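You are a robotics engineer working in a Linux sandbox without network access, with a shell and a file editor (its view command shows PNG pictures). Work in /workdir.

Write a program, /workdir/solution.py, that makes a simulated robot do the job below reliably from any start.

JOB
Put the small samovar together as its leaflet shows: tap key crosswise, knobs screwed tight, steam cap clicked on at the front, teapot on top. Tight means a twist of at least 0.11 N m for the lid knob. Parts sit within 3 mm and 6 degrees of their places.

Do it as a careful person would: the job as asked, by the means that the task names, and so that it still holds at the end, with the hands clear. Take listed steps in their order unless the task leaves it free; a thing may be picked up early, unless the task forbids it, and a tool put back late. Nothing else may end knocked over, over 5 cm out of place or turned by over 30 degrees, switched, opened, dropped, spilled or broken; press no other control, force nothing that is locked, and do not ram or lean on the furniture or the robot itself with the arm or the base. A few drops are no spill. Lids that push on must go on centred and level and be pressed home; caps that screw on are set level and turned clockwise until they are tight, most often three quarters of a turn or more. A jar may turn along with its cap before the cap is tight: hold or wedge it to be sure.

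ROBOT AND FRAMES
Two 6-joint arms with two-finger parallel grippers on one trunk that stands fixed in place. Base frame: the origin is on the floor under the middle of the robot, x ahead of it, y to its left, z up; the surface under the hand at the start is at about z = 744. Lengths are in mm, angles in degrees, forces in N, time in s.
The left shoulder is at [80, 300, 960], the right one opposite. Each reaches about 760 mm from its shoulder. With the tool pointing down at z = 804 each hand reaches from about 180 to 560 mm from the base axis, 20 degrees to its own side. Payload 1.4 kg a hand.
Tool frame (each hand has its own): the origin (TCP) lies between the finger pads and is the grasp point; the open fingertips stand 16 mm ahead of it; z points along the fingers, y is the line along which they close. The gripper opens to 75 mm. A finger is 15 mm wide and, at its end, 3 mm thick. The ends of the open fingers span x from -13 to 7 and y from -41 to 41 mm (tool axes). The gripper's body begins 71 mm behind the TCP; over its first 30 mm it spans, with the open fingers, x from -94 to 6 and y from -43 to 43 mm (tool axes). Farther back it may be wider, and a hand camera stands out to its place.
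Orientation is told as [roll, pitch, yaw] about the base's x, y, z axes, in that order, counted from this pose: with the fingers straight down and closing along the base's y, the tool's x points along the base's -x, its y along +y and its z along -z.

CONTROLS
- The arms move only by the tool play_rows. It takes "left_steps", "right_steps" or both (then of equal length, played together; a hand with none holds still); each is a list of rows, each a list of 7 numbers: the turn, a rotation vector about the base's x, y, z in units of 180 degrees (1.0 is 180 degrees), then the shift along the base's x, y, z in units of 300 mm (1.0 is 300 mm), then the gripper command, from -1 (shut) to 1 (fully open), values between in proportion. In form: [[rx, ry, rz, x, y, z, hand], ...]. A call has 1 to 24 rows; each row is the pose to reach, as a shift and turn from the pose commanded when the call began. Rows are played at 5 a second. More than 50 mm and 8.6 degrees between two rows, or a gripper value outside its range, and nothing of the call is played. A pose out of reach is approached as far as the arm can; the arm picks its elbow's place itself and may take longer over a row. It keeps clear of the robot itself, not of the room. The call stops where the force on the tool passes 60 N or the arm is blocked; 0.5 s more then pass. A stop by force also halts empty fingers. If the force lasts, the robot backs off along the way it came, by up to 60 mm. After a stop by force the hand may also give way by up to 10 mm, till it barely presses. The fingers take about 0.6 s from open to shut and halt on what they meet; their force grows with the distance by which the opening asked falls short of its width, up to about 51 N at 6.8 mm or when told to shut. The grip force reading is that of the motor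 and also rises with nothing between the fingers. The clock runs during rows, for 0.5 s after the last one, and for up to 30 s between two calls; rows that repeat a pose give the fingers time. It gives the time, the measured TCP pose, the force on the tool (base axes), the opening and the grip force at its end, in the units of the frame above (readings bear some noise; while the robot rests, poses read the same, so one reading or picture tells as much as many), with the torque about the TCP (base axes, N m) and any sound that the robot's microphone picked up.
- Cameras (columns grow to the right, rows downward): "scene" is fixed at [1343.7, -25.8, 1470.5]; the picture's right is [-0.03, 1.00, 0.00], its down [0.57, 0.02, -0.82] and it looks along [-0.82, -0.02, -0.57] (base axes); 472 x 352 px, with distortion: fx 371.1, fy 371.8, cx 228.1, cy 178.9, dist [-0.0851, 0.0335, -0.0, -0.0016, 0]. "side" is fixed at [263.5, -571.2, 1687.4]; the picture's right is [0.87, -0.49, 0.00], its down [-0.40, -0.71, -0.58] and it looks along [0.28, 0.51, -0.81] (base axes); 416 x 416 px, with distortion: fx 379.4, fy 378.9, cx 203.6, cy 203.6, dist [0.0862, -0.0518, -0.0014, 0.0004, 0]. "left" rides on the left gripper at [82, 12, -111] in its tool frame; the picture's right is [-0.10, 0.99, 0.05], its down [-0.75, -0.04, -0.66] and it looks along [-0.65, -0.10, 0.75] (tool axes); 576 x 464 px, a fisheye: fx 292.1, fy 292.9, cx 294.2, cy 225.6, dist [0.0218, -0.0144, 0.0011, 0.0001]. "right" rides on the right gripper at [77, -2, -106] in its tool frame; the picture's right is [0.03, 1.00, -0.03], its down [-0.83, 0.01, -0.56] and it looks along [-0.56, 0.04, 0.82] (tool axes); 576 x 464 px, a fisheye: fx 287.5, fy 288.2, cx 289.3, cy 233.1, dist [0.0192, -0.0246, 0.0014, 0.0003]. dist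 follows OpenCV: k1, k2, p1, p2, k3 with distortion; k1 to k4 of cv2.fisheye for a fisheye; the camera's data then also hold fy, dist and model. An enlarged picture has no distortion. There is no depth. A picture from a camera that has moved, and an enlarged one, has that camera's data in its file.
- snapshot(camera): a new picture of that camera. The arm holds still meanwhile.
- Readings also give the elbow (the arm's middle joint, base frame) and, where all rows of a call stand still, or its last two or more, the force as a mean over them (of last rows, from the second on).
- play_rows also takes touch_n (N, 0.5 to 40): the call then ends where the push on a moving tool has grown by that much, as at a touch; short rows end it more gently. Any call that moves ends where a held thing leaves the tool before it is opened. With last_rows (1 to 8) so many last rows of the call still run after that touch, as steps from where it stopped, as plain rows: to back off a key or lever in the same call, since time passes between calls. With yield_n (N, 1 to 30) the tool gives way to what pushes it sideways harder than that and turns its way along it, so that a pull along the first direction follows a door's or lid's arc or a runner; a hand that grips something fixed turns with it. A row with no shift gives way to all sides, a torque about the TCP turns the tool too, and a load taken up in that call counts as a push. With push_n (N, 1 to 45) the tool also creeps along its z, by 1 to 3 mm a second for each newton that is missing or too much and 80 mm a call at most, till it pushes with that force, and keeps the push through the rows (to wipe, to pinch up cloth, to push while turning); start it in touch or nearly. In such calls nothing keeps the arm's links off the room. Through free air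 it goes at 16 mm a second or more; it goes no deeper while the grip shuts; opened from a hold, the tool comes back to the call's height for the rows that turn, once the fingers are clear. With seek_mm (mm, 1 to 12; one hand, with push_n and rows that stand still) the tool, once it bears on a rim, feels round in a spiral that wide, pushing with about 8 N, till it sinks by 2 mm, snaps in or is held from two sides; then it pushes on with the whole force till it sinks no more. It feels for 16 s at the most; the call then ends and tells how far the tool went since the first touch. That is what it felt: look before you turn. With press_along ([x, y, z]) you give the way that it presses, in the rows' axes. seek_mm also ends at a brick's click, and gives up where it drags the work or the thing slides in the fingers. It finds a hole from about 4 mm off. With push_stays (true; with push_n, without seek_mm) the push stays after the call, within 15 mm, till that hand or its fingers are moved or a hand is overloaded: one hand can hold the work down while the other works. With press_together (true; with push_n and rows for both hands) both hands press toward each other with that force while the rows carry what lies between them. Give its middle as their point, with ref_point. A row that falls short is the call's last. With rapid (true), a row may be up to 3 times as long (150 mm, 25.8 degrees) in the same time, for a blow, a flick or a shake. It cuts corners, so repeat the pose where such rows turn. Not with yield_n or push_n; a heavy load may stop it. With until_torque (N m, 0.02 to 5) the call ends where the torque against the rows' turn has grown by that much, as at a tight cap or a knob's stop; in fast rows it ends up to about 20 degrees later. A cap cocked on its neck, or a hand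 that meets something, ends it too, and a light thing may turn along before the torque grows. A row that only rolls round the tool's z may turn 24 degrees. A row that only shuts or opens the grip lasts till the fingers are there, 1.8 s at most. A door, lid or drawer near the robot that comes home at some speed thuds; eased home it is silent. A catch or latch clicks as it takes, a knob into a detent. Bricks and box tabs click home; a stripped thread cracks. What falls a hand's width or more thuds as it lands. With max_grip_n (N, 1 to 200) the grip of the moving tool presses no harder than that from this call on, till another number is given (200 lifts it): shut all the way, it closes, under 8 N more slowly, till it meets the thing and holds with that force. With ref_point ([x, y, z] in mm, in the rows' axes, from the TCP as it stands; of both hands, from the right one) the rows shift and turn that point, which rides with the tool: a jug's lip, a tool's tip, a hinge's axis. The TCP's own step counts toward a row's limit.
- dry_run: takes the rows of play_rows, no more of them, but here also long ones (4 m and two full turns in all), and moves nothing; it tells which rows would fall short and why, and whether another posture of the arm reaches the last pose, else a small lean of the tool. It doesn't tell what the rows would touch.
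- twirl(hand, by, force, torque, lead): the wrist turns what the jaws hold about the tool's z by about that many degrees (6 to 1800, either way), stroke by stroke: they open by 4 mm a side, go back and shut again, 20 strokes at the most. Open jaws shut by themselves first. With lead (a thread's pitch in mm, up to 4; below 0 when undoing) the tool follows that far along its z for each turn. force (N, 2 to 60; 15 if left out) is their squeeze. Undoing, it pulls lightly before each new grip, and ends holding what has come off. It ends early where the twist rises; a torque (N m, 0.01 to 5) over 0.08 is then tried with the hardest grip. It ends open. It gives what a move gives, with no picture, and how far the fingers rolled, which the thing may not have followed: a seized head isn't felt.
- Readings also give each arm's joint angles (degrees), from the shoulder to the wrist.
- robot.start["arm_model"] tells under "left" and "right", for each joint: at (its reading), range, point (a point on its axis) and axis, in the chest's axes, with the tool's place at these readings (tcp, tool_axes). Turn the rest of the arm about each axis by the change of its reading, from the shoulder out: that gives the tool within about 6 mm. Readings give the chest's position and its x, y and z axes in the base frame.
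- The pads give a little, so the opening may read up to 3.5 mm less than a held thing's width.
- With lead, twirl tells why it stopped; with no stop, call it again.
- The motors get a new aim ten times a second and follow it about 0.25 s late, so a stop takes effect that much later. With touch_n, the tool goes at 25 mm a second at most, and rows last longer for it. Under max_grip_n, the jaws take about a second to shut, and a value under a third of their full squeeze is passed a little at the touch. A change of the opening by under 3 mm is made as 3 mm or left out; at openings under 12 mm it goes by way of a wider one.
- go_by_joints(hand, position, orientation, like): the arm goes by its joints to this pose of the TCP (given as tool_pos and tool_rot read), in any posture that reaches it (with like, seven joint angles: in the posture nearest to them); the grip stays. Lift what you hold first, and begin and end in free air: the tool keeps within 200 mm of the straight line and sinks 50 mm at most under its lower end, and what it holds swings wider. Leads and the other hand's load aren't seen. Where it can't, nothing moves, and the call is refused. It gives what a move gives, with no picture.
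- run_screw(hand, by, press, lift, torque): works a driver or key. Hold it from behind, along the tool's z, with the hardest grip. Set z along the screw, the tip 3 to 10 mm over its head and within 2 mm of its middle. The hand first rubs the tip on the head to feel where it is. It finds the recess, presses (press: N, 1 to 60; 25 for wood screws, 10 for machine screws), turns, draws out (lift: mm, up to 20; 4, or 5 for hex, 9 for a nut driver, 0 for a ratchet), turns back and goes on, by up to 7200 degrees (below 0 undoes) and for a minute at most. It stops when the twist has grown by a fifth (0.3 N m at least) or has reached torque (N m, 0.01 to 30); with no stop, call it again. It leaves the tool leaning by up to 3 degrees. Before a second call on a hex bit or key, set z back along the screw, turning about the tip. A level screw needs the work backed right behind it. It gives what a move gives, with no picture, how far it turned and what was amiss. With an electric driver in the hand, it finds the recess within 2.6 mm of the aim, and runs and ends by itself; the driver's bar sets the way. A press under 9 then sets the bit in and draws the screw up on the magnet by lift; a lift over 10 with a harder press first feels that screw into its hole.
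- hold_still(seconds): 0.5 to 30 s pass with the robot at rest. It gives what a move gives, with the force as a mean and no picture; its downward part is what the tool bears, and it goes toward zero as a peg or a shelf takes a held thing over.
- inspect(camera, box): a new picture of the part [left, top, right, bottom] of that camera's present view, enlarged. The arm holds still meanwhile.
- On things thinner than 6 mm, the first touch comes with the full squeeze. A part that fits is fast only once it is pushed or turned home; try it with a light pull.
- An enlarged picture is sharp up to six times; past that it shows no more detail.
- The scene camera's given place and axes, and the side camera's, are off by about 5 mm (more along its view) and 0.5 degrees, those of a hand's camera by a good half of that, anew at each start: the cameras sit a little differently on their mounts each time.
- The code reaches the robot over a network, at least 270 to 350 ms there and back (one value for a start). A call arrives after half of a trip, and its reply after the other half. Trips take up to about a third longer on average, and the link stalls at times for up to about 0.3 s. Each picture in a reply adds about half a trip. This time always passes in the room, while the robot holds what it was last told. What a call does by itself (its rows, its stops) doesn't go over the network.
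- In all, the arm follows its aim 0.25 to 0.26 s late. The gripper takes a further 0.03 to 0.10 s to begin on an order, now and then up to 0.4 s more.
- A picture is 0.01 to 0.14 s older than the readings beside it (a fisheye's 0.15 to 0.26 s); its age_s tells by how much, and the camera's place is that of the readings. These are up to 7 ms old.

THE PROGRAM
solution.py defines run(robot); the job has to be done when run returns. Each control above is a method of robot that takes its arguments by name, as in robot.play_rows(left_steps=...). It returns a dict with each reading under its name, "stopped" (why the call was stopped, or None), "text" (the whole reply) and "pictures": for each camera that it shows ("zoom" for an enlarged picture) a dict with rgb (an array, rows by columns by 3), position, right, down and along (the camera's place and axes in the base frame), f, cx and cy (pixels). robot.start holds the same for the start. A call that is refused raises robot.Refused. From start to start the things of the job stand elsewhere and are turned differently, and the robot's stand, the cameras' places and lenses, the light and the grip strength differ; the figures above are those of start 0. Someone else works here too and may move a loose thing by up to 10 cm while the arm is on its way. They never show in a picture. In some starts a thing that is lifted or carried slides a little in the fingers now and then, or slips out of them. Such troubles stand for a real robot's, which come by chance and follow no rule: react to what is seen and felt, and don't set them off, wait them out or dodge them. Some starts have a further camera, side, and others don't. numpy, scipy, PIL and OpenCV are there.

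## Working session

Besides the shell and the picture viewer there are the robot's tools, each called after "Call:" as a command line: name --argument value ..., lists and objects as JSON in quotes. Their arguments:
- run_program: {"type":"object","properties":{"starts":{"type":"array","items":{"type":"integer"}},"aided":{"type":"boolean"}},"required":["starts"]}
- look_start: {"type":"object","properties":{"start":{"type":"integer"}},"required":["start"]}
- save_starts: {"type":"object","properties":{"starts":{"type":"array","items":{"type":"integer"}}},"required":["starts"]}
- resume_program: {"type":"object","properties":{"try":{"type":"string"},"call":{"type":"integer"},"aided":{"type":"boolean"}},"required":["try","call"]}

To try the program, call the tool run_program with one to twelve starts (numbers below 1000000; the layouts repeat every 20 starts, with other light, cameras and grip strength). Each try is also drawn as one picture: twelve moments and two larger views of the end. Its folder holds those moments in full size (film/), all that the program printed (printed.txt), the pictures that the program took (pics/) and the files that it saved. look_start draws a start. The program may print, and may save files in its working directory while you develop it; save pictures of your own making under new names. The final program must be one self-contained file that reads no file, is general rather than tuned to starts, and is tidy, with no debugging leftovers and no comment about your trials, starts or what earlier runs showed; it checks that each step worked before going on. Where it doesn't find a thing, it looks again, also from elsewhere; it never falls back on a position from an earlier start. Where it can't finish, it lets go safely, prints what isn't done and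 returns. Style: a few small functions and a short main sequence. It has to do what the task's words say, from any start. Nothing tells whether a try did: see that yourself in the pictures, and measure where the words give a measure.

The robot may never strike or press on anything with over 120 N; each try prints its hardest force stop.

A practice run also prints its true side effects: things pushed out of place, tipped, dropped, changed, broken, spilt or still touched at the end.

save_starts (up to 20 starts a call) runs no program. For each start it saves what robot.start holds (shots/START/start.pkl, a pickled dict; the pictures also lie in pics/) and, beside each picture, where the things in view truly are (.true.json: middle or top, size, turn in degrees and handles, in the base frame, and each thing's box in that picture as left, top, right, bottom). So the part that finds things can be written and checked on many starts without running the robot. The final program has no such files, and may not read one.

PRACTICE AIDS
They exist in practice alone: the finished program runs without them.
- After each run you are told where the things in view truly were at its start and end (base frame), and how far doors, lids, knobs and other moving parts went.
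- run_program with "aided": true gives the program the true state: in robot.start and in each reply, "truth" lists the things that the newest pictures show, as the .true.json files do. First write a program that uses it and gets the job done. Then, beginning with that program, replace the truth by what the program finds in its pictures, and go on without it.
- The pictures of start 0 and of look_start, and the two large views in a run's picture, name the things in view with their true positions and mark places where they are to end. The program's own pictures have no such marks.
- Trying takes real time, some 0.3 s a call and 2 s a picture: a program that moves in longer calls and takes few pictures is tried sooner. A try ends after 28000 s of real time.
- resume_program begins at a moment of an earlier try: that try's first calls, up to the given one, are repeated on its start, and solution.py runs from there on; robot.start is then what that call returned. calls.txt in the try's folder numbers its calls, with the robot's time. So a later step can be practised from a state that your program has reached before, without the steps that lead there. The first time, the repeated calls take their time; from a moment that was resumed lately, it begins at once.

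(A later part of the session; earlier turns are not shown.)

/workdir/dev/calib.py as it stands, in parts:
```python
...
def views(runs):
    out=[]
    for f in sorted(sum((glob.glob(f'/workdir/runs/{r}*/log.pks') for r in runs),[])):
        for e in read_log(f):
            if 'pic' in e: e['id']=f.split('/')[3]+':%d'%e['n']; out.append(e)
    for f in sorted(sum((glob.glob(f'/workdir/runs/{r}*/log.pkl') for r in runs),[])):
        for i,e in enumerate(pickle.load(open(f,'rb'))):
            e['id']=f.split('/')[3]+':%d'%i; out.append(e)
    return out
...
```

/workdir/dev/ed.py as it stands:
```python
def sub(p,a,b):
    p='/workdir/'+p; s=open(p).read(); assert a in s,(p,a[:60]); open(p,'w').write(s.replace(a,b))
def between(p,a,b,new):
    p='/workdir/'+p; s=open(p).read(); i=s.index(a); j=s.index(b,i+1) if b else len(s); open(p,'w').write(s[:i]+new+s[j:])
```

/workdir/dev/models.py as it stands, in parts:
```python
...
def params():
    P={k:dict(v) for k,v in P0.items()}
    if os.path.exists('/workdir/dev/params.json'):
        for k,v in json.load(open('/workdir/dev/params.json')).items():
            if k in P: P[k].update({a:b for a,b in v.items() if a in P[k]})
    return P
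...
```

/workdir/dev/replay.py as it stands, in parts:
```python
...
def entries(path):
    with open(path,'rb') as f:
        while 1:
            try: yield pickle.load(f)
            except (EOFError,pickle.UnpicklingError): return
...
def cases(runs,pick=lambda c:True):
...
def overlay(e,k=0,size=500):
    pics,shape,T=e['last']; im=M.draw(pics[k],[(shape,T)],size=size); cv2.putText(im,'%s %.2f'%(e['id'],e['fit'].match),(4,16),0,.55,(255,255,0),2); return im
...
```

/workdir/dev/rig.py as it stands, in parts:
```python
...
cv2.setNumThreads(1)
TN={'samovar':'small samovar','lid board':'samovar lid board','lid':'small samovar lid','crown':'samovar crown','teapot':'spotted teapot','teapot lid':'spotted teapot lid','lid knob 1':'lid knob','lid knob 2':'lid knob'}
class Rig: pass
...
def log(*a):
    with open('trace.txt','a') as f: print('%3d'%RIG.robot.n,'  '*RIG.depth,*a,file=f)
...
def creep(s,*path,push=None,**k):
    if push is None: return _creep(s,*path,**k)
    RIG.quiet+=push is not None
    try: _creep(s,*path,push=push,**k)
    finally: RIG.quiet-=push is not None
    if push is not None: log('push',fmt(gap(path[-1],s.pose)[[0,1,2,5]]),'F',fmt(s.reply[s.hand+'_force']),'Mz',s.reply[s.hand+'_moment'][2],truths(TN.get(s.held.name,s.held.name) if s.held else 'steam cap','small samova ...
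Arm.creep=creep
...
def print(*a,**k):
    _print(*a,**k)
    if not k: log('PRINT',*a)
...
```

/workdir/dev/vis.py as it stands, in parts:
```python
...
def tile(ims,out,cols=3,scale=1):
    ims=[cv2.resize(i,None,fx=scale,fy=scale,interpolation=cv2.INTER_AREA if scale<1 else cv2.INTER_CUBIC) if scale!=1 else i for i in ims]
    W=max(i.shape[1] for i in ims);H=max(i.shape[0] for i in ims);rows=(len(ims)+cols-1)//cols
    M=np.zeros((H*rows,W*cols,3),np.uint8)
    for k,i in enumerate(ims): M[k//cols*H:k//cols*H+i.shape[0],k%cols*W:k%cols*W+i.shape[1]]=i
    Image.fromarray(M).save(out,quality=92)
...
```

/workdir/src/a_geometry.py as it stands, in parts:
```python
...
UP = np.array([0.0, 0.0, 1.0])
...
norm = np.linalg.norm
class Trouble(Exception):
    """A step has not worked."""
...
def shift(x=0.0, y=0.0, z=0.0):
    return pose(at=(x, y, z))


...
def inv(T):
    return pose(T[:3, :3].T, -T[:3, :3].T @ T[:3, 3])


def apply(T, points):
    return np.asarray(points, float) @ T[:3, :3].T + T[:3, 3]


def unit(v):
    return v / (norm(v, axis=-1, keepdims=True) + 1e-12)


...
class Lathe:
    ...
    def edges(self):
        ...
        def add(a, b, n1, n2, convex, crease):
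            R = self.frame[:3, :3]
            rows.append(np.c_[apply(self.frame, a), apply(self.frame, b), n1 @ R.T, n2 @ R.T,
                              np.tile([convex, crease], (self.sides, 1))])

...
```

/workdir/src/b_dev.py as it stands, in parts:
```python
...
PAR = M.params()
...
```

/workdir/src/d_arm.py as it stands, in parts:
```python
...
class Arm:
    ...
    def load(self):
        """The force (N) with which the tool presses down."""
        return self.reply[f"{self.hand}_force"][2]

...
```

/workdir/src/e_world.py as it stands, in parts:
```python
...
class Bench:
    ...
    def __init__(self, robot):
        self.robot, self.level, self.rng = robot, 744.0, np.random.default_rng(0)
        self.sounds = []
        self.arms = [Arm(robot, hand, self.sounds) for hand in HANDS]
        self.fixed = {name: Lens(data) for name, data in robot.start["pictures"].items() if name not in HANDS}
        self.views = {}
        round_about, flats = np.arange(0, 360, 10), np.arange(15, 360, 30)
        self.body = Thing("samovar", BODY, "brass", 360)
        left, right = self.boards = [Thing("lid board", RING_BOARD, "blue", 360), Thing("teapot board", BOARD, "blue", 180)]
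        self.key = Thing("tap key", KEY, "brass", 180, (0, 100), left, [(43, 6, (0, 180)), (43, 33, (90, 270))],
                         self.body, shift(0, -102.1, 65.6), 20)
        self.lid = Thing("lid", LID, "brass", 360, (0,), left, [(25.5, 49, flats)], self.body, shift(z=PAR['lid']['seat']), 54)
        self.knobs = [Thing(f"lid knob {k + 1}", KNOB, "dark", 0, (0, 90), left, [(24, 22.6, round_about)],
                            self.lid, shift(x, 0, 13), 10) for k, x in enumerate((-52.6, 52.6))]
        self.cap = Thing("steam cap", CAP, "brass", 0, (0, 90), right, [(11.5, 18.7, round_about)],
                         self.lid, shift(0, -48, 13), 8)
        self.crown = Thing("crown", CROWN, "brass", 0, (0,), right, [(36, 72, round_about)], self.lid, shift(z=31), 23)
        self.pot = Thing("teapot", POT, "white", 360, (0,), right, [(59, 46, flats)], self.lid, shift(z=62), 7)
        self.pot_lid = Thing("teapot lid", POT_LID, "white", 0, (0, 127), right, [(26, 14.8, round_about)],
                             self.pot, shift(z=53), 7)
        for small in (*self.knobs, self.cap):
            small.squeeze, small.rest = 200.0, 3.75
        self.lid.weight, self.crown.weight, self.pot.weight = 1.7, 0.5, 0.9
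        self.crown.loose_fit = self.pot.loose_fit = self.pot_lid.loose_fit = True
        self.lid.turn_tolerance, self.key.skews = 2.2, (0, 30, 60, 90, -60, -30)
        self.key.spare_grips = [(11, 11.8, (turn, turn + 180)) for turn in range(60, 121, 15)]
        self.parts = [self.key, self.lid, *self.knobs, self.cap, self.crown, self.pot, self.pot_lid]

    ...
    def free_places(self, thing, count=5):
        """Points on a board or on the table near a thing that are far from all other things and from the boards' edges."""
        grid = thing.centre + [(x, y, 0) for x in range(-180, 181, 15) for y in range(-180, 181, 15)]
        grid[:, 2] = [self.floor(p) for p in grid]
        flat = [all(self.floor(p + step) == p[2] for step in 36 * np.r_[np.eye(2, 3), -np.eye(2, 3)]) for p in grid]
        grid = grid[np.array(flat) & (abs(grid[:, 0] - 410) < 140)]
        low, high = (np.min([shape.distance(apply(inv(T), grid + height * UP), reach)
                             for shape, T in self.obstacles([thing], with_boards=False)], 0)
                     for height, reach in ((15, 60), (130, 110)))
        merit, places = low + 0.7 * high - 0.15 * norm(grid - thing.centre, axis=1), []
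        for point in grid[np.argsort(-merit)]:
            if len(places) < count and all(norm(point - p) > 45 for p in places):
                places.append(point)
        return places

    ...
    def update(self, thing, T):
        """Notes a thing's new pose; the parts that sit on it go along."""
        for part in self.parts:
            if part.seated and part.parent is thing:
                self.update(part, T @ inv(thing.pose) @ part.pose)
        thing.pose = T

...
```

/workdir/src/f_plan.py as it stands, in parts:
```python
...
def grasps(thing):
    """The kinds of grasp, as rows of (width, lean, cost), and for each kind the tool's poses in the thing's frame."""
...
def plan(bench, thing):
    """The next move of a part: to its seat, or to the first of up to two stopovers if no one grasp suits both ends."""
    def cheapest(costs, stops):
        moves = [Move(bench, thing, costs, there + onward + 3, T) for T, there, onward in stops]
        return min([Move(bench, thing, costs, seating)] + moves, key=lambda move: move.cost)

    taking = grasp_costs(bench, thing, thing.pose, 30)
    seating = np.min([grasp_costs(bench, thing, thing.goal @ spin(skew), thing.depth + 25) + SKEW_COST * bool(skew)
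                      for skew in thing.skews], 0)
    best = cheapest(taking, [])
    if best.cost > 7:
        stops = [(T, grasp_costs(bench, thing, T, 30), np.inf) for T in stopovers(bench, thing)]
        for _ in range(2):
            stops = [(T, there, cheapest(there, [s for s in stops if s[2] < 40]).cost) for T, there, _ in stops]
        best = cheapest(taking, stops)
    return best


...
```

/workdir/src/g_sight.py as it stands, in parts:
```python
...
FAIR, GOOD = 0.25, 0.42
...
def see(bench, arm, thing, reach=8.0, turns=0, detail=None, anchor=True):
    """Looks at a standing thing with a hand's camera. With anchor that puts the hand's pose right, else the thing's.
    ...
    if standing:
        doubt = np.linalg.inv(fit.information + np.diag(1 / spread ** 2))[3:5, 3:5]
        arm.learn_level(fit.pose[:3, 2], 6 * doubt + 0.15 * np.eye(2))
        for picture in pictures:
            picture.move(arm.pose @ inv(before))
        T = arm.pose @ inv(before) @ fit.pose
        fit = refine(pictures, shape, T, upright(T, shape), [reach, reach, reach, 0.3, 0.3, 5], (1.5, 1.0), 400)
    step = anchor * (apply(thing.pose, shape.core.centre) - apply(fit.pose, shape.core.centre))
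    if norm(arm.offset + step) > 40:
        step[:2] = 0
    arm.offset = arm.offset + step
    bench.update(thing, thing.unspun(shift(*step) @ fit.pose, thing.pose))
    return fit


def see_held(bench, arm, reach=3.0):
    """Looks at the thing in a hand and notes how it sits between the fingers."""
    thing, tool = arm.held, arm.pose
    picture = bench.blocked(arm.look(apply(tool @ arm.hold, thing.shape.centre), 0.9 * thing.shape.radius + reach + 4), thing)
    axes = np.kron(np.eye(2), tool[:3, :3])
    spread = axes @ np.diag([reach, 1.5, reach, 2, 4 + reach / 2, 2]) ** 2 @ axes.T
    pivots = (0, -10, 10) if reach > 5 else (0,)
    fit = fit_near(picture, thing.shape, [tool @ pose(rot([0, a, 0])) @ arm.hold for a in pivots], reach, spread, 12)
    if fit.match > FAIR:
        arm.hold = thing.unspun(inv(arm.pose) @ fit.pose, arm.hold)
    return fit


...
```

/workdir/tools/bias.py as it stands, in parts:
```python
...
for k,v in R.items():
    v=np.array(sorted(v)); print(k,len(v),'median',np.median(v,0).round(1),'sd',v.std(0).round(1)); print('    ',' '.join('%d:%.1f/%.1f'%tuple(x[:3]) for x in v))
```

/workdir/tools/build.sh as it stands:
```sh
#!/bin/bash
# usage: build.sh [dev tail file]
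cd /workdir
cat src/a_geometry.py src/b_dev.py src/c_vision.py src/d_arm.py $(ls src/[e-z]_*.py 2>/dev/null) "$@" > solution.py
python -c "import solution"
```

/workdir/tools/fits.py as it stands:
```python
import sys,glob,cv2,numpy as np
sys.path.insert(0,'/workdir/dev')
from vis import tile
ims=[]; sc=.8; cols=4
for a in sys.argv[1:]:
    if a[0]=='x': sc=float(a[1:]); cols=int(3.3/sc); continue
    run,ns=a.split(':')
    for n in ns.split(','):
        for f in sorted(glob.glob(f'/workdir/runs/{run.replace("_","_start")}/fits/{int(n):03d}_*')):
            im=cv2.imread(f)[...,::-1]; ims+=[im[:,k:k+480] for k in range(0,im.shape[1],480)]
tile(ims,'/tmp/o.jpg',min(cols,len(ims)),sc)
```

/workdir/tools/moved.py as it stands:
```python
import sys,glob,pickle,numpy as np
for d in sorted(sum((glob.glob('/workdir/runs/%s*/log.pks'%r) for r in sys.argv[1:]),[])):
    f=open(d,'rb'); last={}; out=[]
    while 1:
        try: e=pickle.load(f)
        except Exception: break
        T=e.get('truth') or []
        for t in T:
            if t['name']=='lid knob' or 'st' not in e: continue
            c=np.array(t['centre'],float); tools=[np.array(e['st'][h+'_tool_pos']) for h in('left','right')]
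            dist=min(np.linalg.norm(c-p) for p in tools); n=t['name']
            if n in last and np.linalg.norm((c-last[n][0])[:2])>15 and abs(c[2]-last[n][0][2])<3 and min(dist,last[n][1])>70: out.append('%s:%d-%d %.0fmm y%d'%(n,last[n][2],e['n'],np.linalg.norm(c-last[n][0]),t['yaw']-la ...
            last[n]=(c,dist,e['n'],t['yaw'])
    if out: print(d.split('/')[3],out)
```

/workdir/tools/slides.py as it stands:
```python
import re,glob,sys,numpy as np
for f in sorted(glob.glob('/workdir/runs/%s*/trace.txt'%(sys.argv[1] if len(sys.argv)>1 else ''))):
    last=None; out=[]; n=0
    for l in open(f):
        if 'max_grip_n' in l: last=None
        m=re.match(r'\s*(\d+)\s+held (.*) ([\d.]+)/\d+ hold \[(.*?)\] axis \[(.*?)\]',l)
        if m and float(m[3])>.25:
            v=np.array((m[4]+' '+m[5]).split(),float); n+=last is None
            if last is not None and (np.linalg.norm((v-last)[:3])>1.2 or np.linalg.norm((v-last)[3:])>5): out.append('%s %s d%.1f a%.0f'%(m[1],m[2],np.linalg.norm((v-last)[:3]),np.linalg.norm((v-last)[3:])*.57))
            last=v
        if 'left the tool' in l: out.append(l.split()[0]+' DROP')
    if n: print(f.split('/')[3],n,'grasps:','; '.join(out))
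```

```bash
cd /workdir && for s in 1 21 41; do echo == $s; grep -v " play \| settle " runs/029_start$s/trace.txt | grep -v "find \(lid\|teapot\|crown\|steam\)\|board\|withdrawn\|checkpoint" | cut -c1-170 | head -32; done
```

```text
== 1
 10    samovar err[7.7 5.7 -0.8] yaw0 tilt0/0 level 732.8
 17    find tap key 0.40 err[12.4 5.4 -14.2] yaw-8 tilt99/121
 17      plan tap key left lean 130.0 w 11.8 cost 36.2 stopover
 19      see l samovar 0.58/409 off [15.4 15.6 -9.0] slack [0.2 1.7 1.0 -0.2] err[7.5 4.2 -0.8] yaw-2 tilt0/0
 21      see l samovar 0.62/407 off [15.0 10.4 -6.8] slack [0.2 2.3 0.2 -1.8] err[7.7 5.2 -0.7] yaw-1 tilt0/0
 24      see l tap key 0.24/471 off [15.0 10.4 -6.8] slack [0.2 2.3 0.2 -1.8] err[12.4 5.4 -14.2] yaw-8 tilt99/121
 25      nearby tap key False False
 26      nearby tap key False False
 26    PRINT tap key: it is not where it was
 33      samovar err[7.7 5.7 -0.9] yaw0 tilt0/0 level 732.8
 42      find tap key 0.35 err[175.1 143.5 5.7] yaw23 tilt0/121
 42      plan tap key left lean 55.0 w 6.0 cost 4.8 
 45      see l tap key 0.10/428 off [15.0 10.4 -6.8] slack [0.2 2.3 0.2 -1.8] err[175.1 143.5 5.7] yaw23 tilt0/121
 46      nearby tap key False False
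 47      nearby tap key False False
 47    PRINT tap key: it is not where it was
 54      samovar err[8.0 6.4 -0.9] yaw-0 tilt0/0 level 732.8
 63      find tap key 0.25 err[-36.0 40.7 -4.7] yaw-30 tilt97/121
 63      plan tap key left lean -50.0 w 33.0 cost 19.0 stopover
 66      see l tap key 0.16/472 off [15.0 10.4 -6.8] slack [0.2 2.3 0.2 -1.8] err[-36.0 40.7 -4.7] yaw-30 tilt97/121
 67      nearby tap key False False
 68      nearby tap key False False
 68    PRINT tap key: it is not where it was
 75      samovar err[8.3 6.3 -0.9] yaw-0 tilt0/0 level 732.8
 84      find tap key 0.26 err[10.0 -19.6 5.7] yaw-34 tilt0/121
 84      plan tap key right lean 55.0 w 6.0 cost 1.5 
 86      see r samovar 0.45/414 off [21.7 -3.3 -6.2] slack [0.3 3.0 -1.0 1.9] err[8.3 6.5 -0.8] yaw0 tilt0/0
 88      see r samovar 0.46/421 off [20.9 -1.6 -7.3] slack [0.3 3.1 -1.2 1.6] err[8.3 6.5 -0.9] yaw0 tilt0/0
 91      see r tap key 0.10/528 off [20.9 -1.6 -7.3] slack [0.3 3.1 -1.2 1.6] err[10.0 -19.6 5.7] yaw-34 tilt0/121
 92      nearby tap key False False
 93      nearby tap key False False
 93    PRINT tap key: it is not where it was
== 21
 10    samovar err[-5.1 -7.2 -6.8] yaw-0 tilt0/0 level 727.1
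 17    find tap key 0.26 err[-75.4 54.8 -1.1] yaw10 tilt97/101
 17      plan tap key left lean -70.0 w 33.0 cost 22.4 
 19      see l samovar 0.49/413 off [-1.2 4.6 -16.7] slack [0.1 1.3 0.8 -0.1] err[-5.2 -8.4 -6.8] yaw-2 tilt0/0
 21      see l samovar 0.52/404 off [0.3 -2.6 -13.7] slack [0.2 1.9 0.2 -2.0] err[-5.1 -7.4 -6.7] yaw-0 tilt0/0
 24      see l tap key 0.14/476 off [0.3 -2.6 -13.7] slack [0.2 1.9 0.2 -2.0] err[-75.4 54.8 -1.1] yaw10 tilt97/101
 25      nearby tap key False False
 26      nearby tap key False False
 26    PRINT tap key: it is not where it was
 34      samovar err[-5.2 -7.2 -6.8] yaw-0 tilt0/0 level 727.1
 43      find tap key 0.37 err[-4.6 -7.9 -10.2] yaw-1 tilt97/101
 43      plan tap key left lean -120.0 w 11.8 cost 33.8 stopover
 46      see l tap key 0.47/551 off [7.3 -4.4 -4.7] slack [0.2 1.9 0.2 -2.0] err[-4.6 -7.9 -10.2] yaw-2 tilt97/101
 49      see l tap key 0.44/544 off [7.9 -4.9 -7.8] slack [0.2 1.9 0.2 -2.0] err[-4.6 -7.9 -10.2] yaw-1 tilt100/101
 58      held tap key 0.44/527 hold [15.5 0.0 18.3] axis [86.4 -1.0 50.4] to goal [137.5 145.5 -31.8 89.4 -48.4 68.9]
 60      held tap key 0.44/530 hold [16.1 0.1 17.1] axis [85.4 -1.3 52.0] to goal [78.5 269.8 -37.3 88.0 -52.1 65.8]
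 66      lower l x2 left [-0.7 1.7 -4.1 0.7 0.0 -0.3] sag [0.5 -0.6 0.8] 4.1
 70      plan tap key left lean 75.0 w 33.0 cost 20.2 
 74      see l tap key 0.17/444 off [7.9 -4.9 -7.8] slack [0.2 1.9 0.2 -2.0] err[126.2 -79.8 685.8] yaw28 tilt99/101
 75      nearby tap key False False
 76      nearby tap key False False
 76    PRINT tap key: it is not where it was
 77      TROUBLE the left arm has stopped short: stopped in row 3 (left hand): the arm was blocked (arm near the robot's body); the commanded pose is now the measured one
 78      TROUBLE the left arm has stopped short: stopped in row 2 (left hand): the arm was blocked (arm near the robot's body); the commanded pose is now the measured one
 79      TROUBLE the left arm has stopped short: stopped in row 2 (left hand): the arm was blocked (arm near the robot's body); the commanded pose is now the measured one
 83      samovar err[-5.1 -7.2 -6.8] yaw-0 tilt0/0 level 727.1
 92      find tap key 0.33 err[296.8 20.8 711.0] yaw78 tilt0/101
 92      plan tap key right lean 55.0 w 6.0 cost 3.2 
 96      see r samovar 0.53/417 off [8.4 -15.4 -12.5] slack [0.3 2.9 -0.9 1.8] err[-5.0 -7.0 -6.8] yaw0 tilt0/0
 98      see r samovar 0.56/418 off [8.4 -14.4 -13.7] slack [0.3 3.1 -1.1 1.4] err[-5.0 -7.0 -6.8] yaw0 tilt0/0
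101      see r tap key 0.22/483 off [8.4 -14.4 -13.7] slack [0.3 3.1 -1.1 1.4] err[296.8 20.8 711.0] yaw78 tilt0/101
102      nearby tap key False False
== 41
 10    samovar err[6.7 -1.1 7.8] yaw-0 tilt0/0 level 741.5
 17    find tap key 0.36 err[10.5 2.1 -5.6] yaw-1 tilt101/117
 17      plan tap key left lean 130.0 w 11.8 cost 38.1 stopover
 19      see l samovar 0.55/407 off [13.8 9.3 -0.7] slack [0.2 1.6 1.0 -0.2] err[6.5 -2.0 7.8] yaw-2 tilt0/0
 21      see l samovar 0.58/407 off [13.3 3.8 1.8] slack [0.2 2.2 0.4 -1.9] err[6.7 -1.0 7.8] yaw-0 tilt0/0
 24      see l tap key 0.23/472 off [13.3 3.8 1.8] slack [0.2 2.2 0.4 -1.9] err[10.5 2.1 -5.6] yaw-1 tilt101/117
 25      nearby tap key False False
 26      nearby tap key False False
 26    PRINT tap key: it is not where it was
 33      samovar err[6.7 -1.1 7.8] yaw-0 tilt0/0 level 741.5
 42      find tap key 0.29 err[14.1 -25.8 15.4] yaw1 tilt0/117
 42      plan tap key right lean 55.0 w 6.0 cost 2.4 
 44      see r samovar 0.54/414 off [20.7 -8.3 2.9] slack [0.3 3.2 -0.8 1.7] err[6.7 -0.7 7.8] yaw0 tilt0/0
 46      see r samovar 0.56/415 off [19.9 -6.9 1.2] slack [0.3 3.3 -1.1 1.4] err[6.7 -0.6 7.8] yaw1 tilt0/0
 49      see r tap key 0.10/538 off [19.9 -6.9 1.2] slack [0.3 3.3 -1.1 1.4] err[14.1 -25.8 15.4] yaw1 tilt0/117
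 50      nearby tap key False False
 51      nearby tap key False False
 51    PRINT tap key: it is not where it was
 58      samovar err[6.6 -1.1 7.8] yaw-0 tilt0/0 level 741.5
 67      find tap key 0.25 err[-161.6 71.7 15.4] yaw85 tilt0/117
 67      plan tap key right lean 55.0 w 6.0 cost 1.7 
 70      see r tap key 0.16/540 off [19.9 -6.9 1.2] slack [0.3 3.3 -1.1 1.4] err[-161.6 71.7 15.4] yaw85 tilt0/117
 71      nearby tap key False False
 72      nearby tap key False False
 72    PRINT tap key: it is not where it was
 80      samovar err[6.6 -1.1 7.7] yaw-0 tilt0/0 level 741.5
 89      find tap key 0.24 err[144.7 172.2 24.4] yaw8 tilt0/117
 91      nearby tap key False False
 93      nearby tap key False False
 95      nearby tap key True err[4.4 -8.5 -10.7] yaw1 tilt114/117
 95      plan tap key left lean -130.0 w 6.0 cost inf 
 95    PRINT tap key: no grasp is in reach
```

```bash
cd /workdir && sed -i "s/t\['yaw'\]/t.get('yaw',0)/g" tools/moved.py && python tools/moved.py 01 02 030; python tools/fits.py 029_1:24 029_21:46,49,60,74 029_41:24,25,95; ls runs/029_start1/ runs/029_start1/film | head -40
```

```text
017_start14 ['small samovar:271-272 17mm y-5', 'small samovar lid:271-272 15mm y-24']
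018_start3 ['small samovar:114-115 101mm y9', 'tap key:114-115 91mm y10']
022_start3 ['tap key:260-261 16mm y-10']
023_start0 ['spotted teapot:88-89 70mm y-1']
028_start15 ['small samovar:21-22 61mm y-3']
029_start13 ['spotted teapot:617-618 31mm y0']
runs/029_start1/:
calls.txt
cp_017.pkl
cp_042.pkl
cp_063.pkl
cp_084.pkl
cp_110.pkl
film
film.png
fits
log.pks
pics
printed.txt
solution.py
trace.txt

runs/029_start1/film:
00_0s.png
01_12s.png
02_44s.png
03_61s.png
04_73s.png
05_83s.png
06_125s.png
07_140s.png
08_174s.png
09_195s.png
10_246s.png
11_271s.png
```

View /tmp/o.jpg

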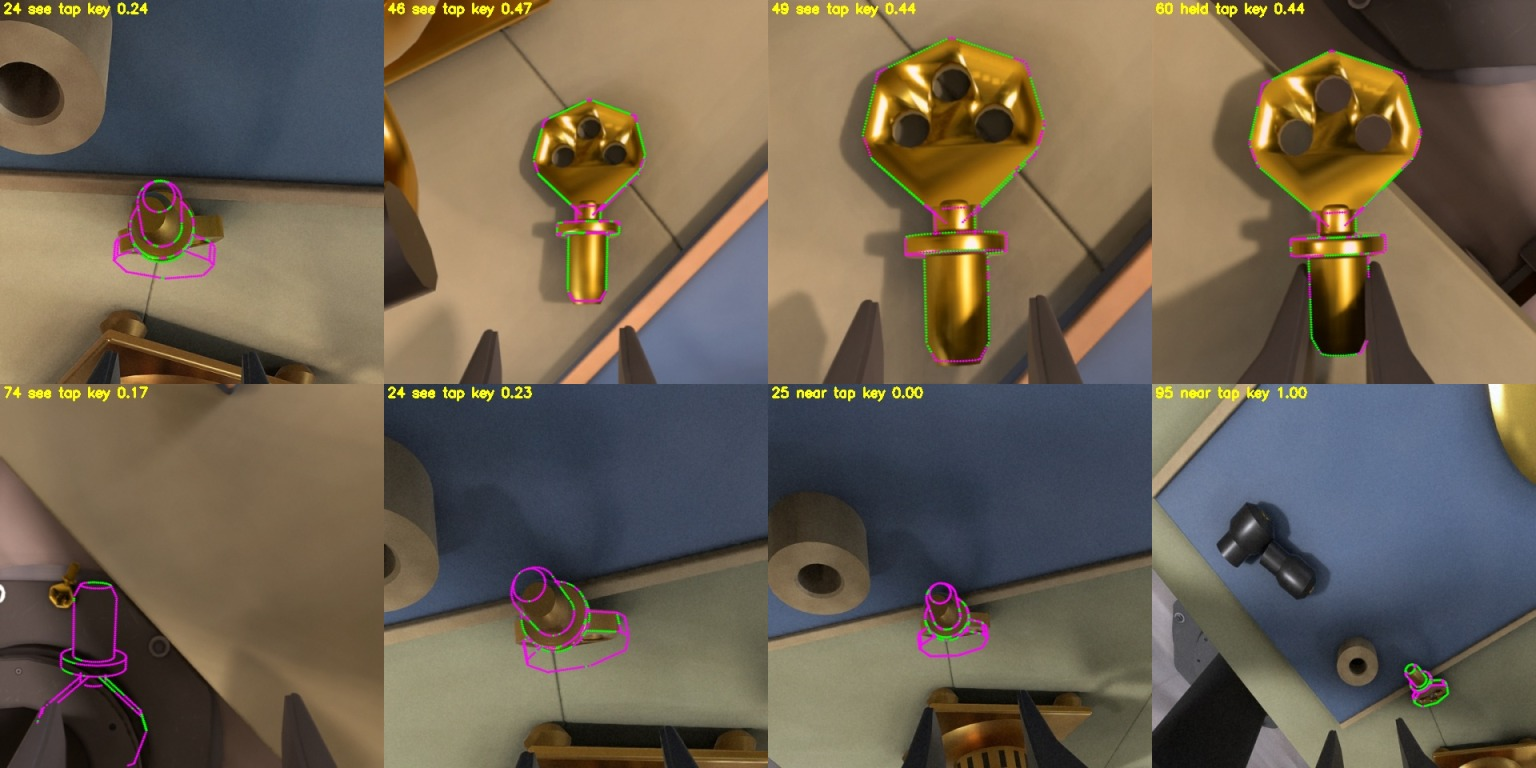

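Call:
look_start --start 21

```text
time_s: 0.0
left_tool_pos: [289.4, 165.0, 1031.1]
left_tool_rot: [-0.4, 0.0, -0.2]
left_force: [-1.0, 0.2, -0.4]
left_moment: [-0.03, 0.02, -0.03]
left_opening: 75.0
left_grip_force: 0.1
left_joint angles: [26.1, 8.1, 0.0, 84.3, 87.5, 89.7, 26.0]
left_elbow: [111.1, 275.3, 1221.0]
right_tool_pos: [399.6, -302.2, 882.3]
right_tool_rot: [-0.2, -0.4, 0.0]
right_force: [-0.1, 0.1, -0.7]
right_moment: [0.0, -0.02, -0.01]
right_opening: 75.0
right_grip_force: 0.0
right_joint angles: [-0.2, 27.1, 0.0, 93.2, 59.2, 90.2, -0.2]
right_elbow: [200.0, -300.9, 1195.2]
chest position: [0.0, -0.0, 960.1]
chest axes: [[1.0, 0.0, 0.0], [0.0, 1.0, 0.0], [0.0, 0.0, 1.0]]
pictures: runs/031_start21/pics/000_scene.png, runs/031_start21/pics/000_right.png, runs/031_start21/pics/000_left.png, runs/031_start21/pics/000_side.png
```

```bash
cd /workdir && grep -n -B14 -A3 "slipped\|left the tool" runs/029_start9/trace.txt | cut -c1-210 | head -24; echo; grep -n -B14 -A3 "slipped\|left the tool" runs/029_start5/trace.txt | cut -c1-230 | head -24; python tools/slides.py 02 | tail -40
```

```text
64- 84      settle l x1 left [0.8 0.7 -2.2 0.3 0.2 0.0] sag [0.3 -1.4 2.6] 
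65- 85      see l lid 0.64/430 off [6.5 -7.5 -2.1] slack [0.4 3.5 -0.6 0.8] err[-9.2 -7.3 -2.0] yaw0 tilt0/0
66- 86      play l 15 [-0.2 -2.5 -1.7 0.1 0.1 -0.1]  g63 -> open 63.0 F [0.7 -0.3 -0.3] Mz -0.02
67- 88      settle l x2 left [0.0 -0.3 0.1 -0.1 -0.0 0.1] sag [1.3 -0.2 -0.1] 
68- 89      play l 1 [0.0 0.0 0.0 0.0 0.0 0.0] {'max_grip_n': 30.0} g0 -> open 47.2 F [0.7 0.1 0.3] Mz -0.03
69- 90      play l 6 [4.3 -1.5 38.4 -0.5 -1.0 -0.1]  g0 -> open 47.2 F [0.2 -0.7 -3.9] Mz -0.03
70- 91      held lid 0.64/382 hold [2.4 -0.1 18.6] axis [-42.3 -0.0 -90.6] to goal [258.6 -133.2 -110.7 0.6 1.1 -19.3]
71- 92      play l 12 [-157.2 -262.9 192.2 -4.6 3.1 19.0]  g0 -> open 47.0 F [-0.5 -0.2 -1.3] Mz -0.06
72- 93      held lid 0.61/392 hold [5.2 -0.1 24.2] axis [-41.7 -0.2 -90.9] to goal [1.3 0.1 77.9 -0.2 -0.2 -0.2]
73- 95      see l samovar 0.49/233 off [2.5 -3.9 -5.6] slack [0.4 3.5 -0.6 0.8] err[-10.4 -4.8 3.5] yaw0 tilt0/0
74- 96      settle l x1 left [-0.1 -0.6 1.5 -0.3 -0.1 0.1] sag [1.3 -0.2 -0.1] 
75- 97      held lid 0.63/392 hold [5.2 -0.1 24.3] axis [-41.8 -0.1 -90.8] to goal [0.9 0.0 59.0 0.5 0.2 -0.1]
76- 99      see l samovar 0.45/226 off [1.2 -5.2 -5.8] slack [0.4 3.5 -0.7 0.8] err[-10.4 -4.7 3.5] yaw1 tilt0/0
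77-103      settle l x4 left [-0.0 0.3 -0.2 -0.1 -0.1 0.2] sag [1.0 -1.8 2.4] 
78:106      TROUBLE the left arm has stopped short: stopped in row 6 (left hand): the held thing left the tool; the commanded pose is now the measured one stopped in row 6 (left hand): the held thing left the t
79:106    PRINT lid: the left arm has stopped short: stopped in row 6 (left hand): the held thing left the tool; the commanded pose is now the measured one
80:107      TROUBLE it has slipped out of the fingers None
81-108      play l 5 [3.8 -1.0 20.5 -1.8 -1.0 -0.3]  g0 -> open 0.3 F [-4.4 7.3 -4.3] Mz 0.05
82-109      TROUBLE the left arm has stopped short: out of reach None
83-110      TROUBLE the left arm has stopped short: out of reach None

616-694      play r 3 [5.3 -2.7 -40.9 0.4 0.2 -1.2]  g60 -> open 61.2 F [-1.6 0.3 1.7] Mz 0.09
617-695      settle r x1 left [-0.6 0.2 -1.7 -0.0 0.0 -0.0] sag [-0.1 0.5 2.4] 
618-696      see r teapot 0.47/436 off [4.9 10.3 3.1] slack [0.0 0.2 0.9 -4.3] err[2.5 4.9 5.1] yaw-1 tilt0/0
619-697      play r 15 [0.8 0.4 -1.8 -0.0 0.0 0.0]  g60 -> open 61.2 F [-0.6 0.4 -0.5] Mz 0.00
620-700      settle r x3 left [-0.8 0.6 -1.1 0.0 0.2 -0.1] sag [0.1 -0.5 1.8] 
621-701      play r 1 [0.0 0.0 0.0 0.0 0.0 0.0] {'max_grip_n': 30.0} g0 -> open 45.6 F [0.2 0.7 0.1] Mz -0.03
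622-702      play r 6 [4.5 -2.6 37.4 -0.6 -1.3 0.1]  g0 -> open 45.6 F [0.3 -0.5 -2.4] Mz 0.01
623-703      held teapot 0.42/430 hold [18.7 -0.2 31.8] axis [-65.0 -0.5 -76.0] to goal [293.5 42.5 -172.7 0.6 0.7 -37.3]
624-704      play r 11 [83.8 282.8 205.7 -0.2 -0.2 37.3]  g0 -> open 45.6 F [-9.6 -0.6 -7.7] Mz -0.07
625-705      held teapot 0.45/433 hold [18.7 -0.2 31.6] axis [-64.9 0.2 -76.1] to goal [3.1 0.5 36.9 -0.5 -0.4 -0.4]
626-707      see r lid 0.50/567 off [0.1 9.1 3.8] slack [0.0 0.2 0.9 -4.3] err[1.9 4.9 5.7] yaw-0 tilt0/0
627-709      settle r x2 left [0.2 0.6 0.1 0.1 -0.2 -0.0] sag [0.7 0.4 3.8] 
628-710      held teapot 0.49/438 hold [23.3 -0.3 36.4] axis [-65.3 0.1 -75.7] to goal [1.1 -0.3 7.4 -0.2 0.6 -0.2]
629-712      see r lid 0.51/467 off [-0.0 9.9 3.5] slack [0.0 0.2 0.8 -4.3] err[1.9 4.9 5.7] yaw-0 tilt0/0
630:714      TROUBLE it has slipped out of the fingers stopped in row 4 (right hand): the held thing left the tool; the commanded pose is now the measured one
631:714    PRINT teapot: it has slipped out of the fingers
632-714    withdrawn left
633-715      play r 5 [1.5 1.2 21.8 0.3 -1.5 -0.3]  g0 -> open 0.0 F [-4.1 -1.3 -4.7] Mz 0.01
634-716      play r 24 [-19.5 -7.4 48.5 -0.1 1.1 0.3]  g0 -> open 0.0 F [1.2 -0.5 1.8] Mz -0.01
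020_start14 3 grasps: 
020_start3 3 grasps: 
020_start8 3 grasps: 
021_start14 5 grasps: 
021_start3 5 grasps: 
021_start8 4 grasps: 
023_start0 5 grasps: 285 teapot d2.4 a3
023_start12 1 grasps: 
023_start15 1 grasps: 
023_start4 5 grasps: 
023_start7 2 grasps: 
023_start9 3 grasps: 175 DROP
028_start0 5 grasps: 
028_start12 2 grasps: 
028_start15 9 grasps: 34 tap key d1.9 a0; 71 tap key d4.6 a1; 140 lid d6.0 a1
028_start4 2 grasps: 
028_start7 8 grasps: 35 tap key d2.1 a0; 280 lid knob 2 d4.1 a11; 567 teapot d2.3 a0
028_start8 3 grasps: 
029_start0 9 grasps: 118 lid d4.6 a1; 629 crown d1.4 a0; 669 teapot d5.2 a1; 674 teapot d2.5 a0
029_start12 8 grasps: 
029_start13 7 grasps: 34 tap key d1.8 a1
029_start21 1 grasps: 60 tap key d1.3 a1
029_start4 3 grasps: 
029_start5 9 grasps: 118 lid d7.0 a0; 710 teapot d6.6 a0; 714 DROP
029_start8 10 grasps: 
029_start9 2 grasps: 39 tap key d4.5 a1; 56 tap key d3.2 a0; 93 lid d6.3 a0; 106 DROP; 106 DROP
```

```bash
cd /workdir && cp dev/params.json dev/params_030.json && python - <<'EOF'
import json
P=json.load(open('dev/params.json'))
for k,s in dict(knob=1.015,cap=1.010,key=.996,pot=1.011,potlid=1.005,crown=1.002).items(): P[k]={a:round(b*s,3) for a,b in P[k].items()}
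json.dump(P,open('dev/params.json','w'))
EOF
cat > dev/bias2.py <<'EOF'
from replay import *
import collections
par={'lid knob 1':'lid','lid knob 2':'lid','steam cap':'lid','tap key':'samovar','lid':'samovar','crown':'lid','teapot':'lid','teapot lid':'teapot'}
runs=sys.argv[1].split(','); want=set()
for f in sorted(sum((glob.glob(f'/workdir/runs/{r}*/log.pks') for r in runs),[])):
    last=None
    for e in entries(f):
        if e['call']=='case':
            if e['kw'].get('anchor') is False and last and last['args'] and last['args'][0]==par.get(e['args'][0]) and e['after']['n']-last['after']['n']==1:
                for x in (last,e): want.add(f.split('/')[3].replace('start','')+':%d'%x['after']['n'])
            last=e
R=collections.defaultdict(list); last=None
for e in cases(runs,lambda c:c['id'] in want):
    cam=e['last'][0][0].pose; rel=inv(cam)@e['last'][2]
    if e['kw'].get('anchor') is False and min(e['fit'].match,last[1])>.25:
        G=last[0]@e['obj'].seat; v=(inv(G)@rel)[:3,3]; eye=inv(G)[:3,3]; a=unit(-eye*[1,1,0])
        R[e['thing'].rstrip(' 12')].append((np.degrees(np.arctan2(eye[2],norm(eye[:2]))),v@a,v@np.cross(UP,a),v[2],norm(eye),e['fit'].match,last[1]))
    last=(rel,e['fit'].match)
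for k,v in R.items():
    v=np.array(sorted(v)); print(k,len(v),'median',*np.median(v,0).round(2),'sd',*v.std(0).round(1)[1:4]); print('    ',' '.join('%d:%.1f/%.1f'%(x[0],x[1],x[3]) for x in v))
EOF
tools/build.sh dev/rig.py && cd dev && time python bias2.py 028,029
```

```text
tap key 13 median 52.7 0.33 0.06 0.45 224.9 0.47 0.49 sd 0.2 0.2 0.1
     41:0.4/0.4 42:0.4/0.4 42:-0.1/0.8 51:0.3/0.5 52:0.4/0.3 52:0.1/0.6 52:0.3/0.4 52:0.0/0.5 53:0.5/0.4 53:0.6/0.4 53:0.1/0.3 54:0.4/0.5 54:0.3/0.7
lid 52 median 48.51 0.12 -0.16 0.66 219.46 0.61 0.44 sd 0.8 0.6 0.4
     23:-1.0/-0.1 30:0.7/0.2 31:-0.2/0.4 31:0.7/0.3 31:-0.0/0.2 31:0.1/0.6 32:0.6/0.5 32:-1.0/-1.2 32:0.6/0.3 35:0.3/0.7 36:0.7/0.6 37:0.7/0.3 37:0.8/0.2 37:0.5/0.8 38:-1.0/0.1 39:-1.4/0.1 40:0.3/0.6 40:0.5/0.6 43:-0.2/0.6 43:-1.5/1.1 46:0.0/1.2 47:-0.2/0.9 47:-0.8/0.7 47:-0.9/0.6 48:-0.1/0.6 48:-0.4/0.9 48:0.3/0.4 48:-1.0/0.6 48:0.7/0.7 48:-1.3/0.6 49:0.7/1.2 49:0.1/0.9 49:-0.2/0.8 49:-1.4/0.6 50:-1.4/0.7 50:0.3/-0.1 51:0.2/0.7 52:0.7/1.1 53:0.0/0.2 53:0.5/0.9 54:0.2/0.7 54:0.9/0.8 54:0.2/1.0 54:0.2/0.9 55:0.8/1.0 55:0.2/1.0 58:-1.6/1.0 58:-1.3/1.0 58:-1.5/1.0 58:-1.4/1.0 58:0.1/1.3 59:0.4/1.1
lid knob 37 median 37.57 0.04 0.09 0.17 202.71 0.62 0.58 sd 1.2 3.0 1.5
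     8:0.3/-0.1 9:-5.5/0.0 9:0.5/-0.1 17:0.5/0.0 19:0.5/3.0 26:0.3/0.0 26:0.1/-0.1 26:-0.1/0.0 27:0.0/3.1 28:-0.0/-0.1 31:-0.2/3.0 34:0.7/0.1 34:0.2/0.2 35:0.0/3.0 36:-0.3/0.0 36:0.6/-0.3 36:-3.9/0.3 36:-0.3/0.0 37:0.5/2.9 37:-0.4/3.2 38:-0.2/3.0 39:0.4/2.8 40:0.4/-0.4 40:-0.4/0.2 41:-0.3/3.1 41:0.6/2.8 42:-0.3/3.2 42:0.4/-0.2 42:0.5/2.9 43:0.0/-0.2 43:-0.2/0.1 44:-0.1/2.9 44:0.4/3.1 45:-0.2/0.1 46:0.4/-0.2 46:-0.4/3.4 46:0.3/2.7
steam cap 15 median 53.73 -0.1 0.02 1.46 210.6 0.75 0.56 sd 0.2 0.2 0.6
     44:-0.2/1.6 44:-0.3/1.7 44:-0.1/0.3 49:-0.2/0.5 50:0.0/1.6 50:-0.1/0.4 52:0.2/1.7 53:-0.1/0.4 54:-0.3/0.6 55:0.4/1.5 55:0.1/1.7 55:-0.1/0.5 56:-0.4/1.8 57:-0.1/0.6 57:0.2/1.7
crown 7 median 35.51 0.17 -0.32 -0.48 221.97 0.69 0.55 sd 0.9 0.8 0.2
     26:2.1/-0.5 27:-0.8/-0.3 32:-0.4/-0.4 35:0.9/-0.5 39:0.2/-0.7 39:-0.3/-0.6 41:1.2/-0.8
teapot 14 median 41.43 -0.04 -0.6 -1.06 218.8 0.41 0.33 sd 1.3 1.5 1.2
     25:-2.0/0.6 33:-2.3/0.8 34:1.6/-0.9 34:-0.1/1.1 35:-1.7/0.4 38:0.6/0.1 39:-1.1/-0.5 43:2.2/-2.4 47:0.1/-1.9 47:-0.4/-2.2 48:0.0/-2.0 49:1.8/-2.4 51:-0.4/-1.9 52:0.7/-1.2
teapot lid 5 median 39.41 0.14 0.49 0.52 205.74 0.55 0.4 sd 0.6 0.5 0.3
     33:-1.1/0.5 36:0.5/0.5 39:0.1/0.5 41:0.1/0.4 42:0.5/1.3
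real	1m35.095s
user	1m34.099s
sys	0m0.215s
```

```bash
cd /workdir/dev && python - <<'EOF'
from ed import *
# world
sub('src/e_world.py','''        for small in (*self.knobs, self.cap):
            small.squeeze, small.rest = 200.0, 3.75
''','''        for small, rest in zip((*self.knobs, self.cap), (3.0, 3.0, 1.7)):
            small.squeeze, small.rest = 200.0, rest
''')
sub('src/e_world.py','180, (0, 100), left','180, (0, 100, 118), left')
sub('src/e_world.py','shift(0, -102.1, 65.6), 20)','shift(0, -102.1, 66), 20)')
sub('src/e_world.py',"[(25.5, 49, flats)], self.body, shift(z=PAR['lid']['seat']), 54)","[(24, 49, flats)], self.body, shift(z=146.3), 53)")
sub('src/e_world.py',"[(36, 72, round_about)], self.lid, shift(z=31), 23)","[(32, 72, round_about)], self.lid, shift(z=30.5), 23)")
sub('src/e_world.py',"[(59, 46, flats)], self.lid, shift(z=62), 7)","[(58.5, 47, flats)], self.lid, shift(z=61.5), 7)")
sub('src/e_world.py',"[(26, 14.8, round_about)],\n                             self.pot, shift(z=53), 7)","[(25, 14.8, round_about)],\n                             self.pot, shift(z=53.5), 7)")
sub('src/e_world.py','''        grid = grid[np.array(flat) & (abs(grid[:, 0] - 410) < 140)]
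''','''        table = ConvexHull(np.vstack([apply(t.pose, t.shape.core.corners)[:, :2] for t in (self.body, *self.boards)])).equations
        inside = (grid[:, :2] @ table[:, :2].T + table[:, 2]).max(1) < -30
        grid = grid[np.array(flat) & inside & (abs(grid[:, 0] - 420) < 130)]
''')
sub('src/e_world.py','Points on a board or on the table near a thing that are far from all other things and from the boards\' edges.','Points near a thing, on or between the boards, that are far from all other things and from the boards\' edges.')
# sight
sub('src/g_sight.py','''    if norm(arm.offset + step) > 40:
        step[:2] = 0
''','''    if norm(arm.offset + step) > 40 or arm.knows_errors and norm(step[:2]) > 18:  # it is the thing that has moved
        moving = bench.body if thing.seated else thing
        bench.update(moving, shift(*-step[:2]) @ moving.pose)
        step[:2] = 0
''')
sub('src/g_sight.py','''def see_held(''','''def spot(bench, arm, thing, reach, turns, detail=None):
    """Sees a part of the samovar, and looks farther round if it is not where it was."""
    if see(bench, arm, thing, reach, turns, detail).match < FAIR and see(bench, arm, thing, 45, 30, detail).match < FAIR:
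        raise Trouble(f"the {thing.name} is not where it was")


def see_held(''')
# plan
sub('src/f_plan.py','''                      for skew in thing.skews], 0)
''','''                      for skew in thing.skews], 0)
    seating += (np.maximum(grasps(thing)[0][:, 1:2] - 50, 0) / 10) ** 2 * (thing is not bench.key)  # the seat would be seen edge on
''')
EOF
cd /workdir && tools/build.sh dev/rig.py && cd dev && cat > t_pot.py <<'EOF'
from replay import *
ims=[]
for e in cases(sys.argv[1].split(','),lambda c:c['thing']=='lid' and c['fn']=='see' and c['before']['things']['teapot']['seated']):
    print(e['id'],'%.2f %.2f'%(e['match'],e['fit'].match),e['fit'].points,end=' | '); ims.append((e['fit'].match,overlay(e,size=520)))
ims.sort(key=lambda x:x[0])
tile([cv2.resize(i,(520,520)) for _,i in ims[:8:2]+ims[-5::4]],'/tmp/o.jpg',3,1)
EOF
python t_pot.py 023,028,029
```

```text
023_4:209 0.46 0.43 245 | 028_15:748 0.34 0.33 226 | 028_15:751 0.24 0.26 235 | 028_15:766 0.49 0.49 179 | 028_15:772 0.33 0.33 253 | 028_15:775 0.44 0.44 183 | 028_15:789 0.51 0.52 183 | 028_7:589 0.30 0.32 248 | 028_7:592 0.30 0.28 241 | 028_7:605 0.28 0.27 242 | 028_7:608 0.28 0.29 244 | 028_7:626 0.24 0.23 242 | 028_7:640 0.29 0.30 254 | 028_7:647 0.26 0.27 261 | 029_0:686 0.61 0.62 124 | 029_12:595 0.44 0.49 240 | 029_8:634 0.58 0.59 191 | 
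```

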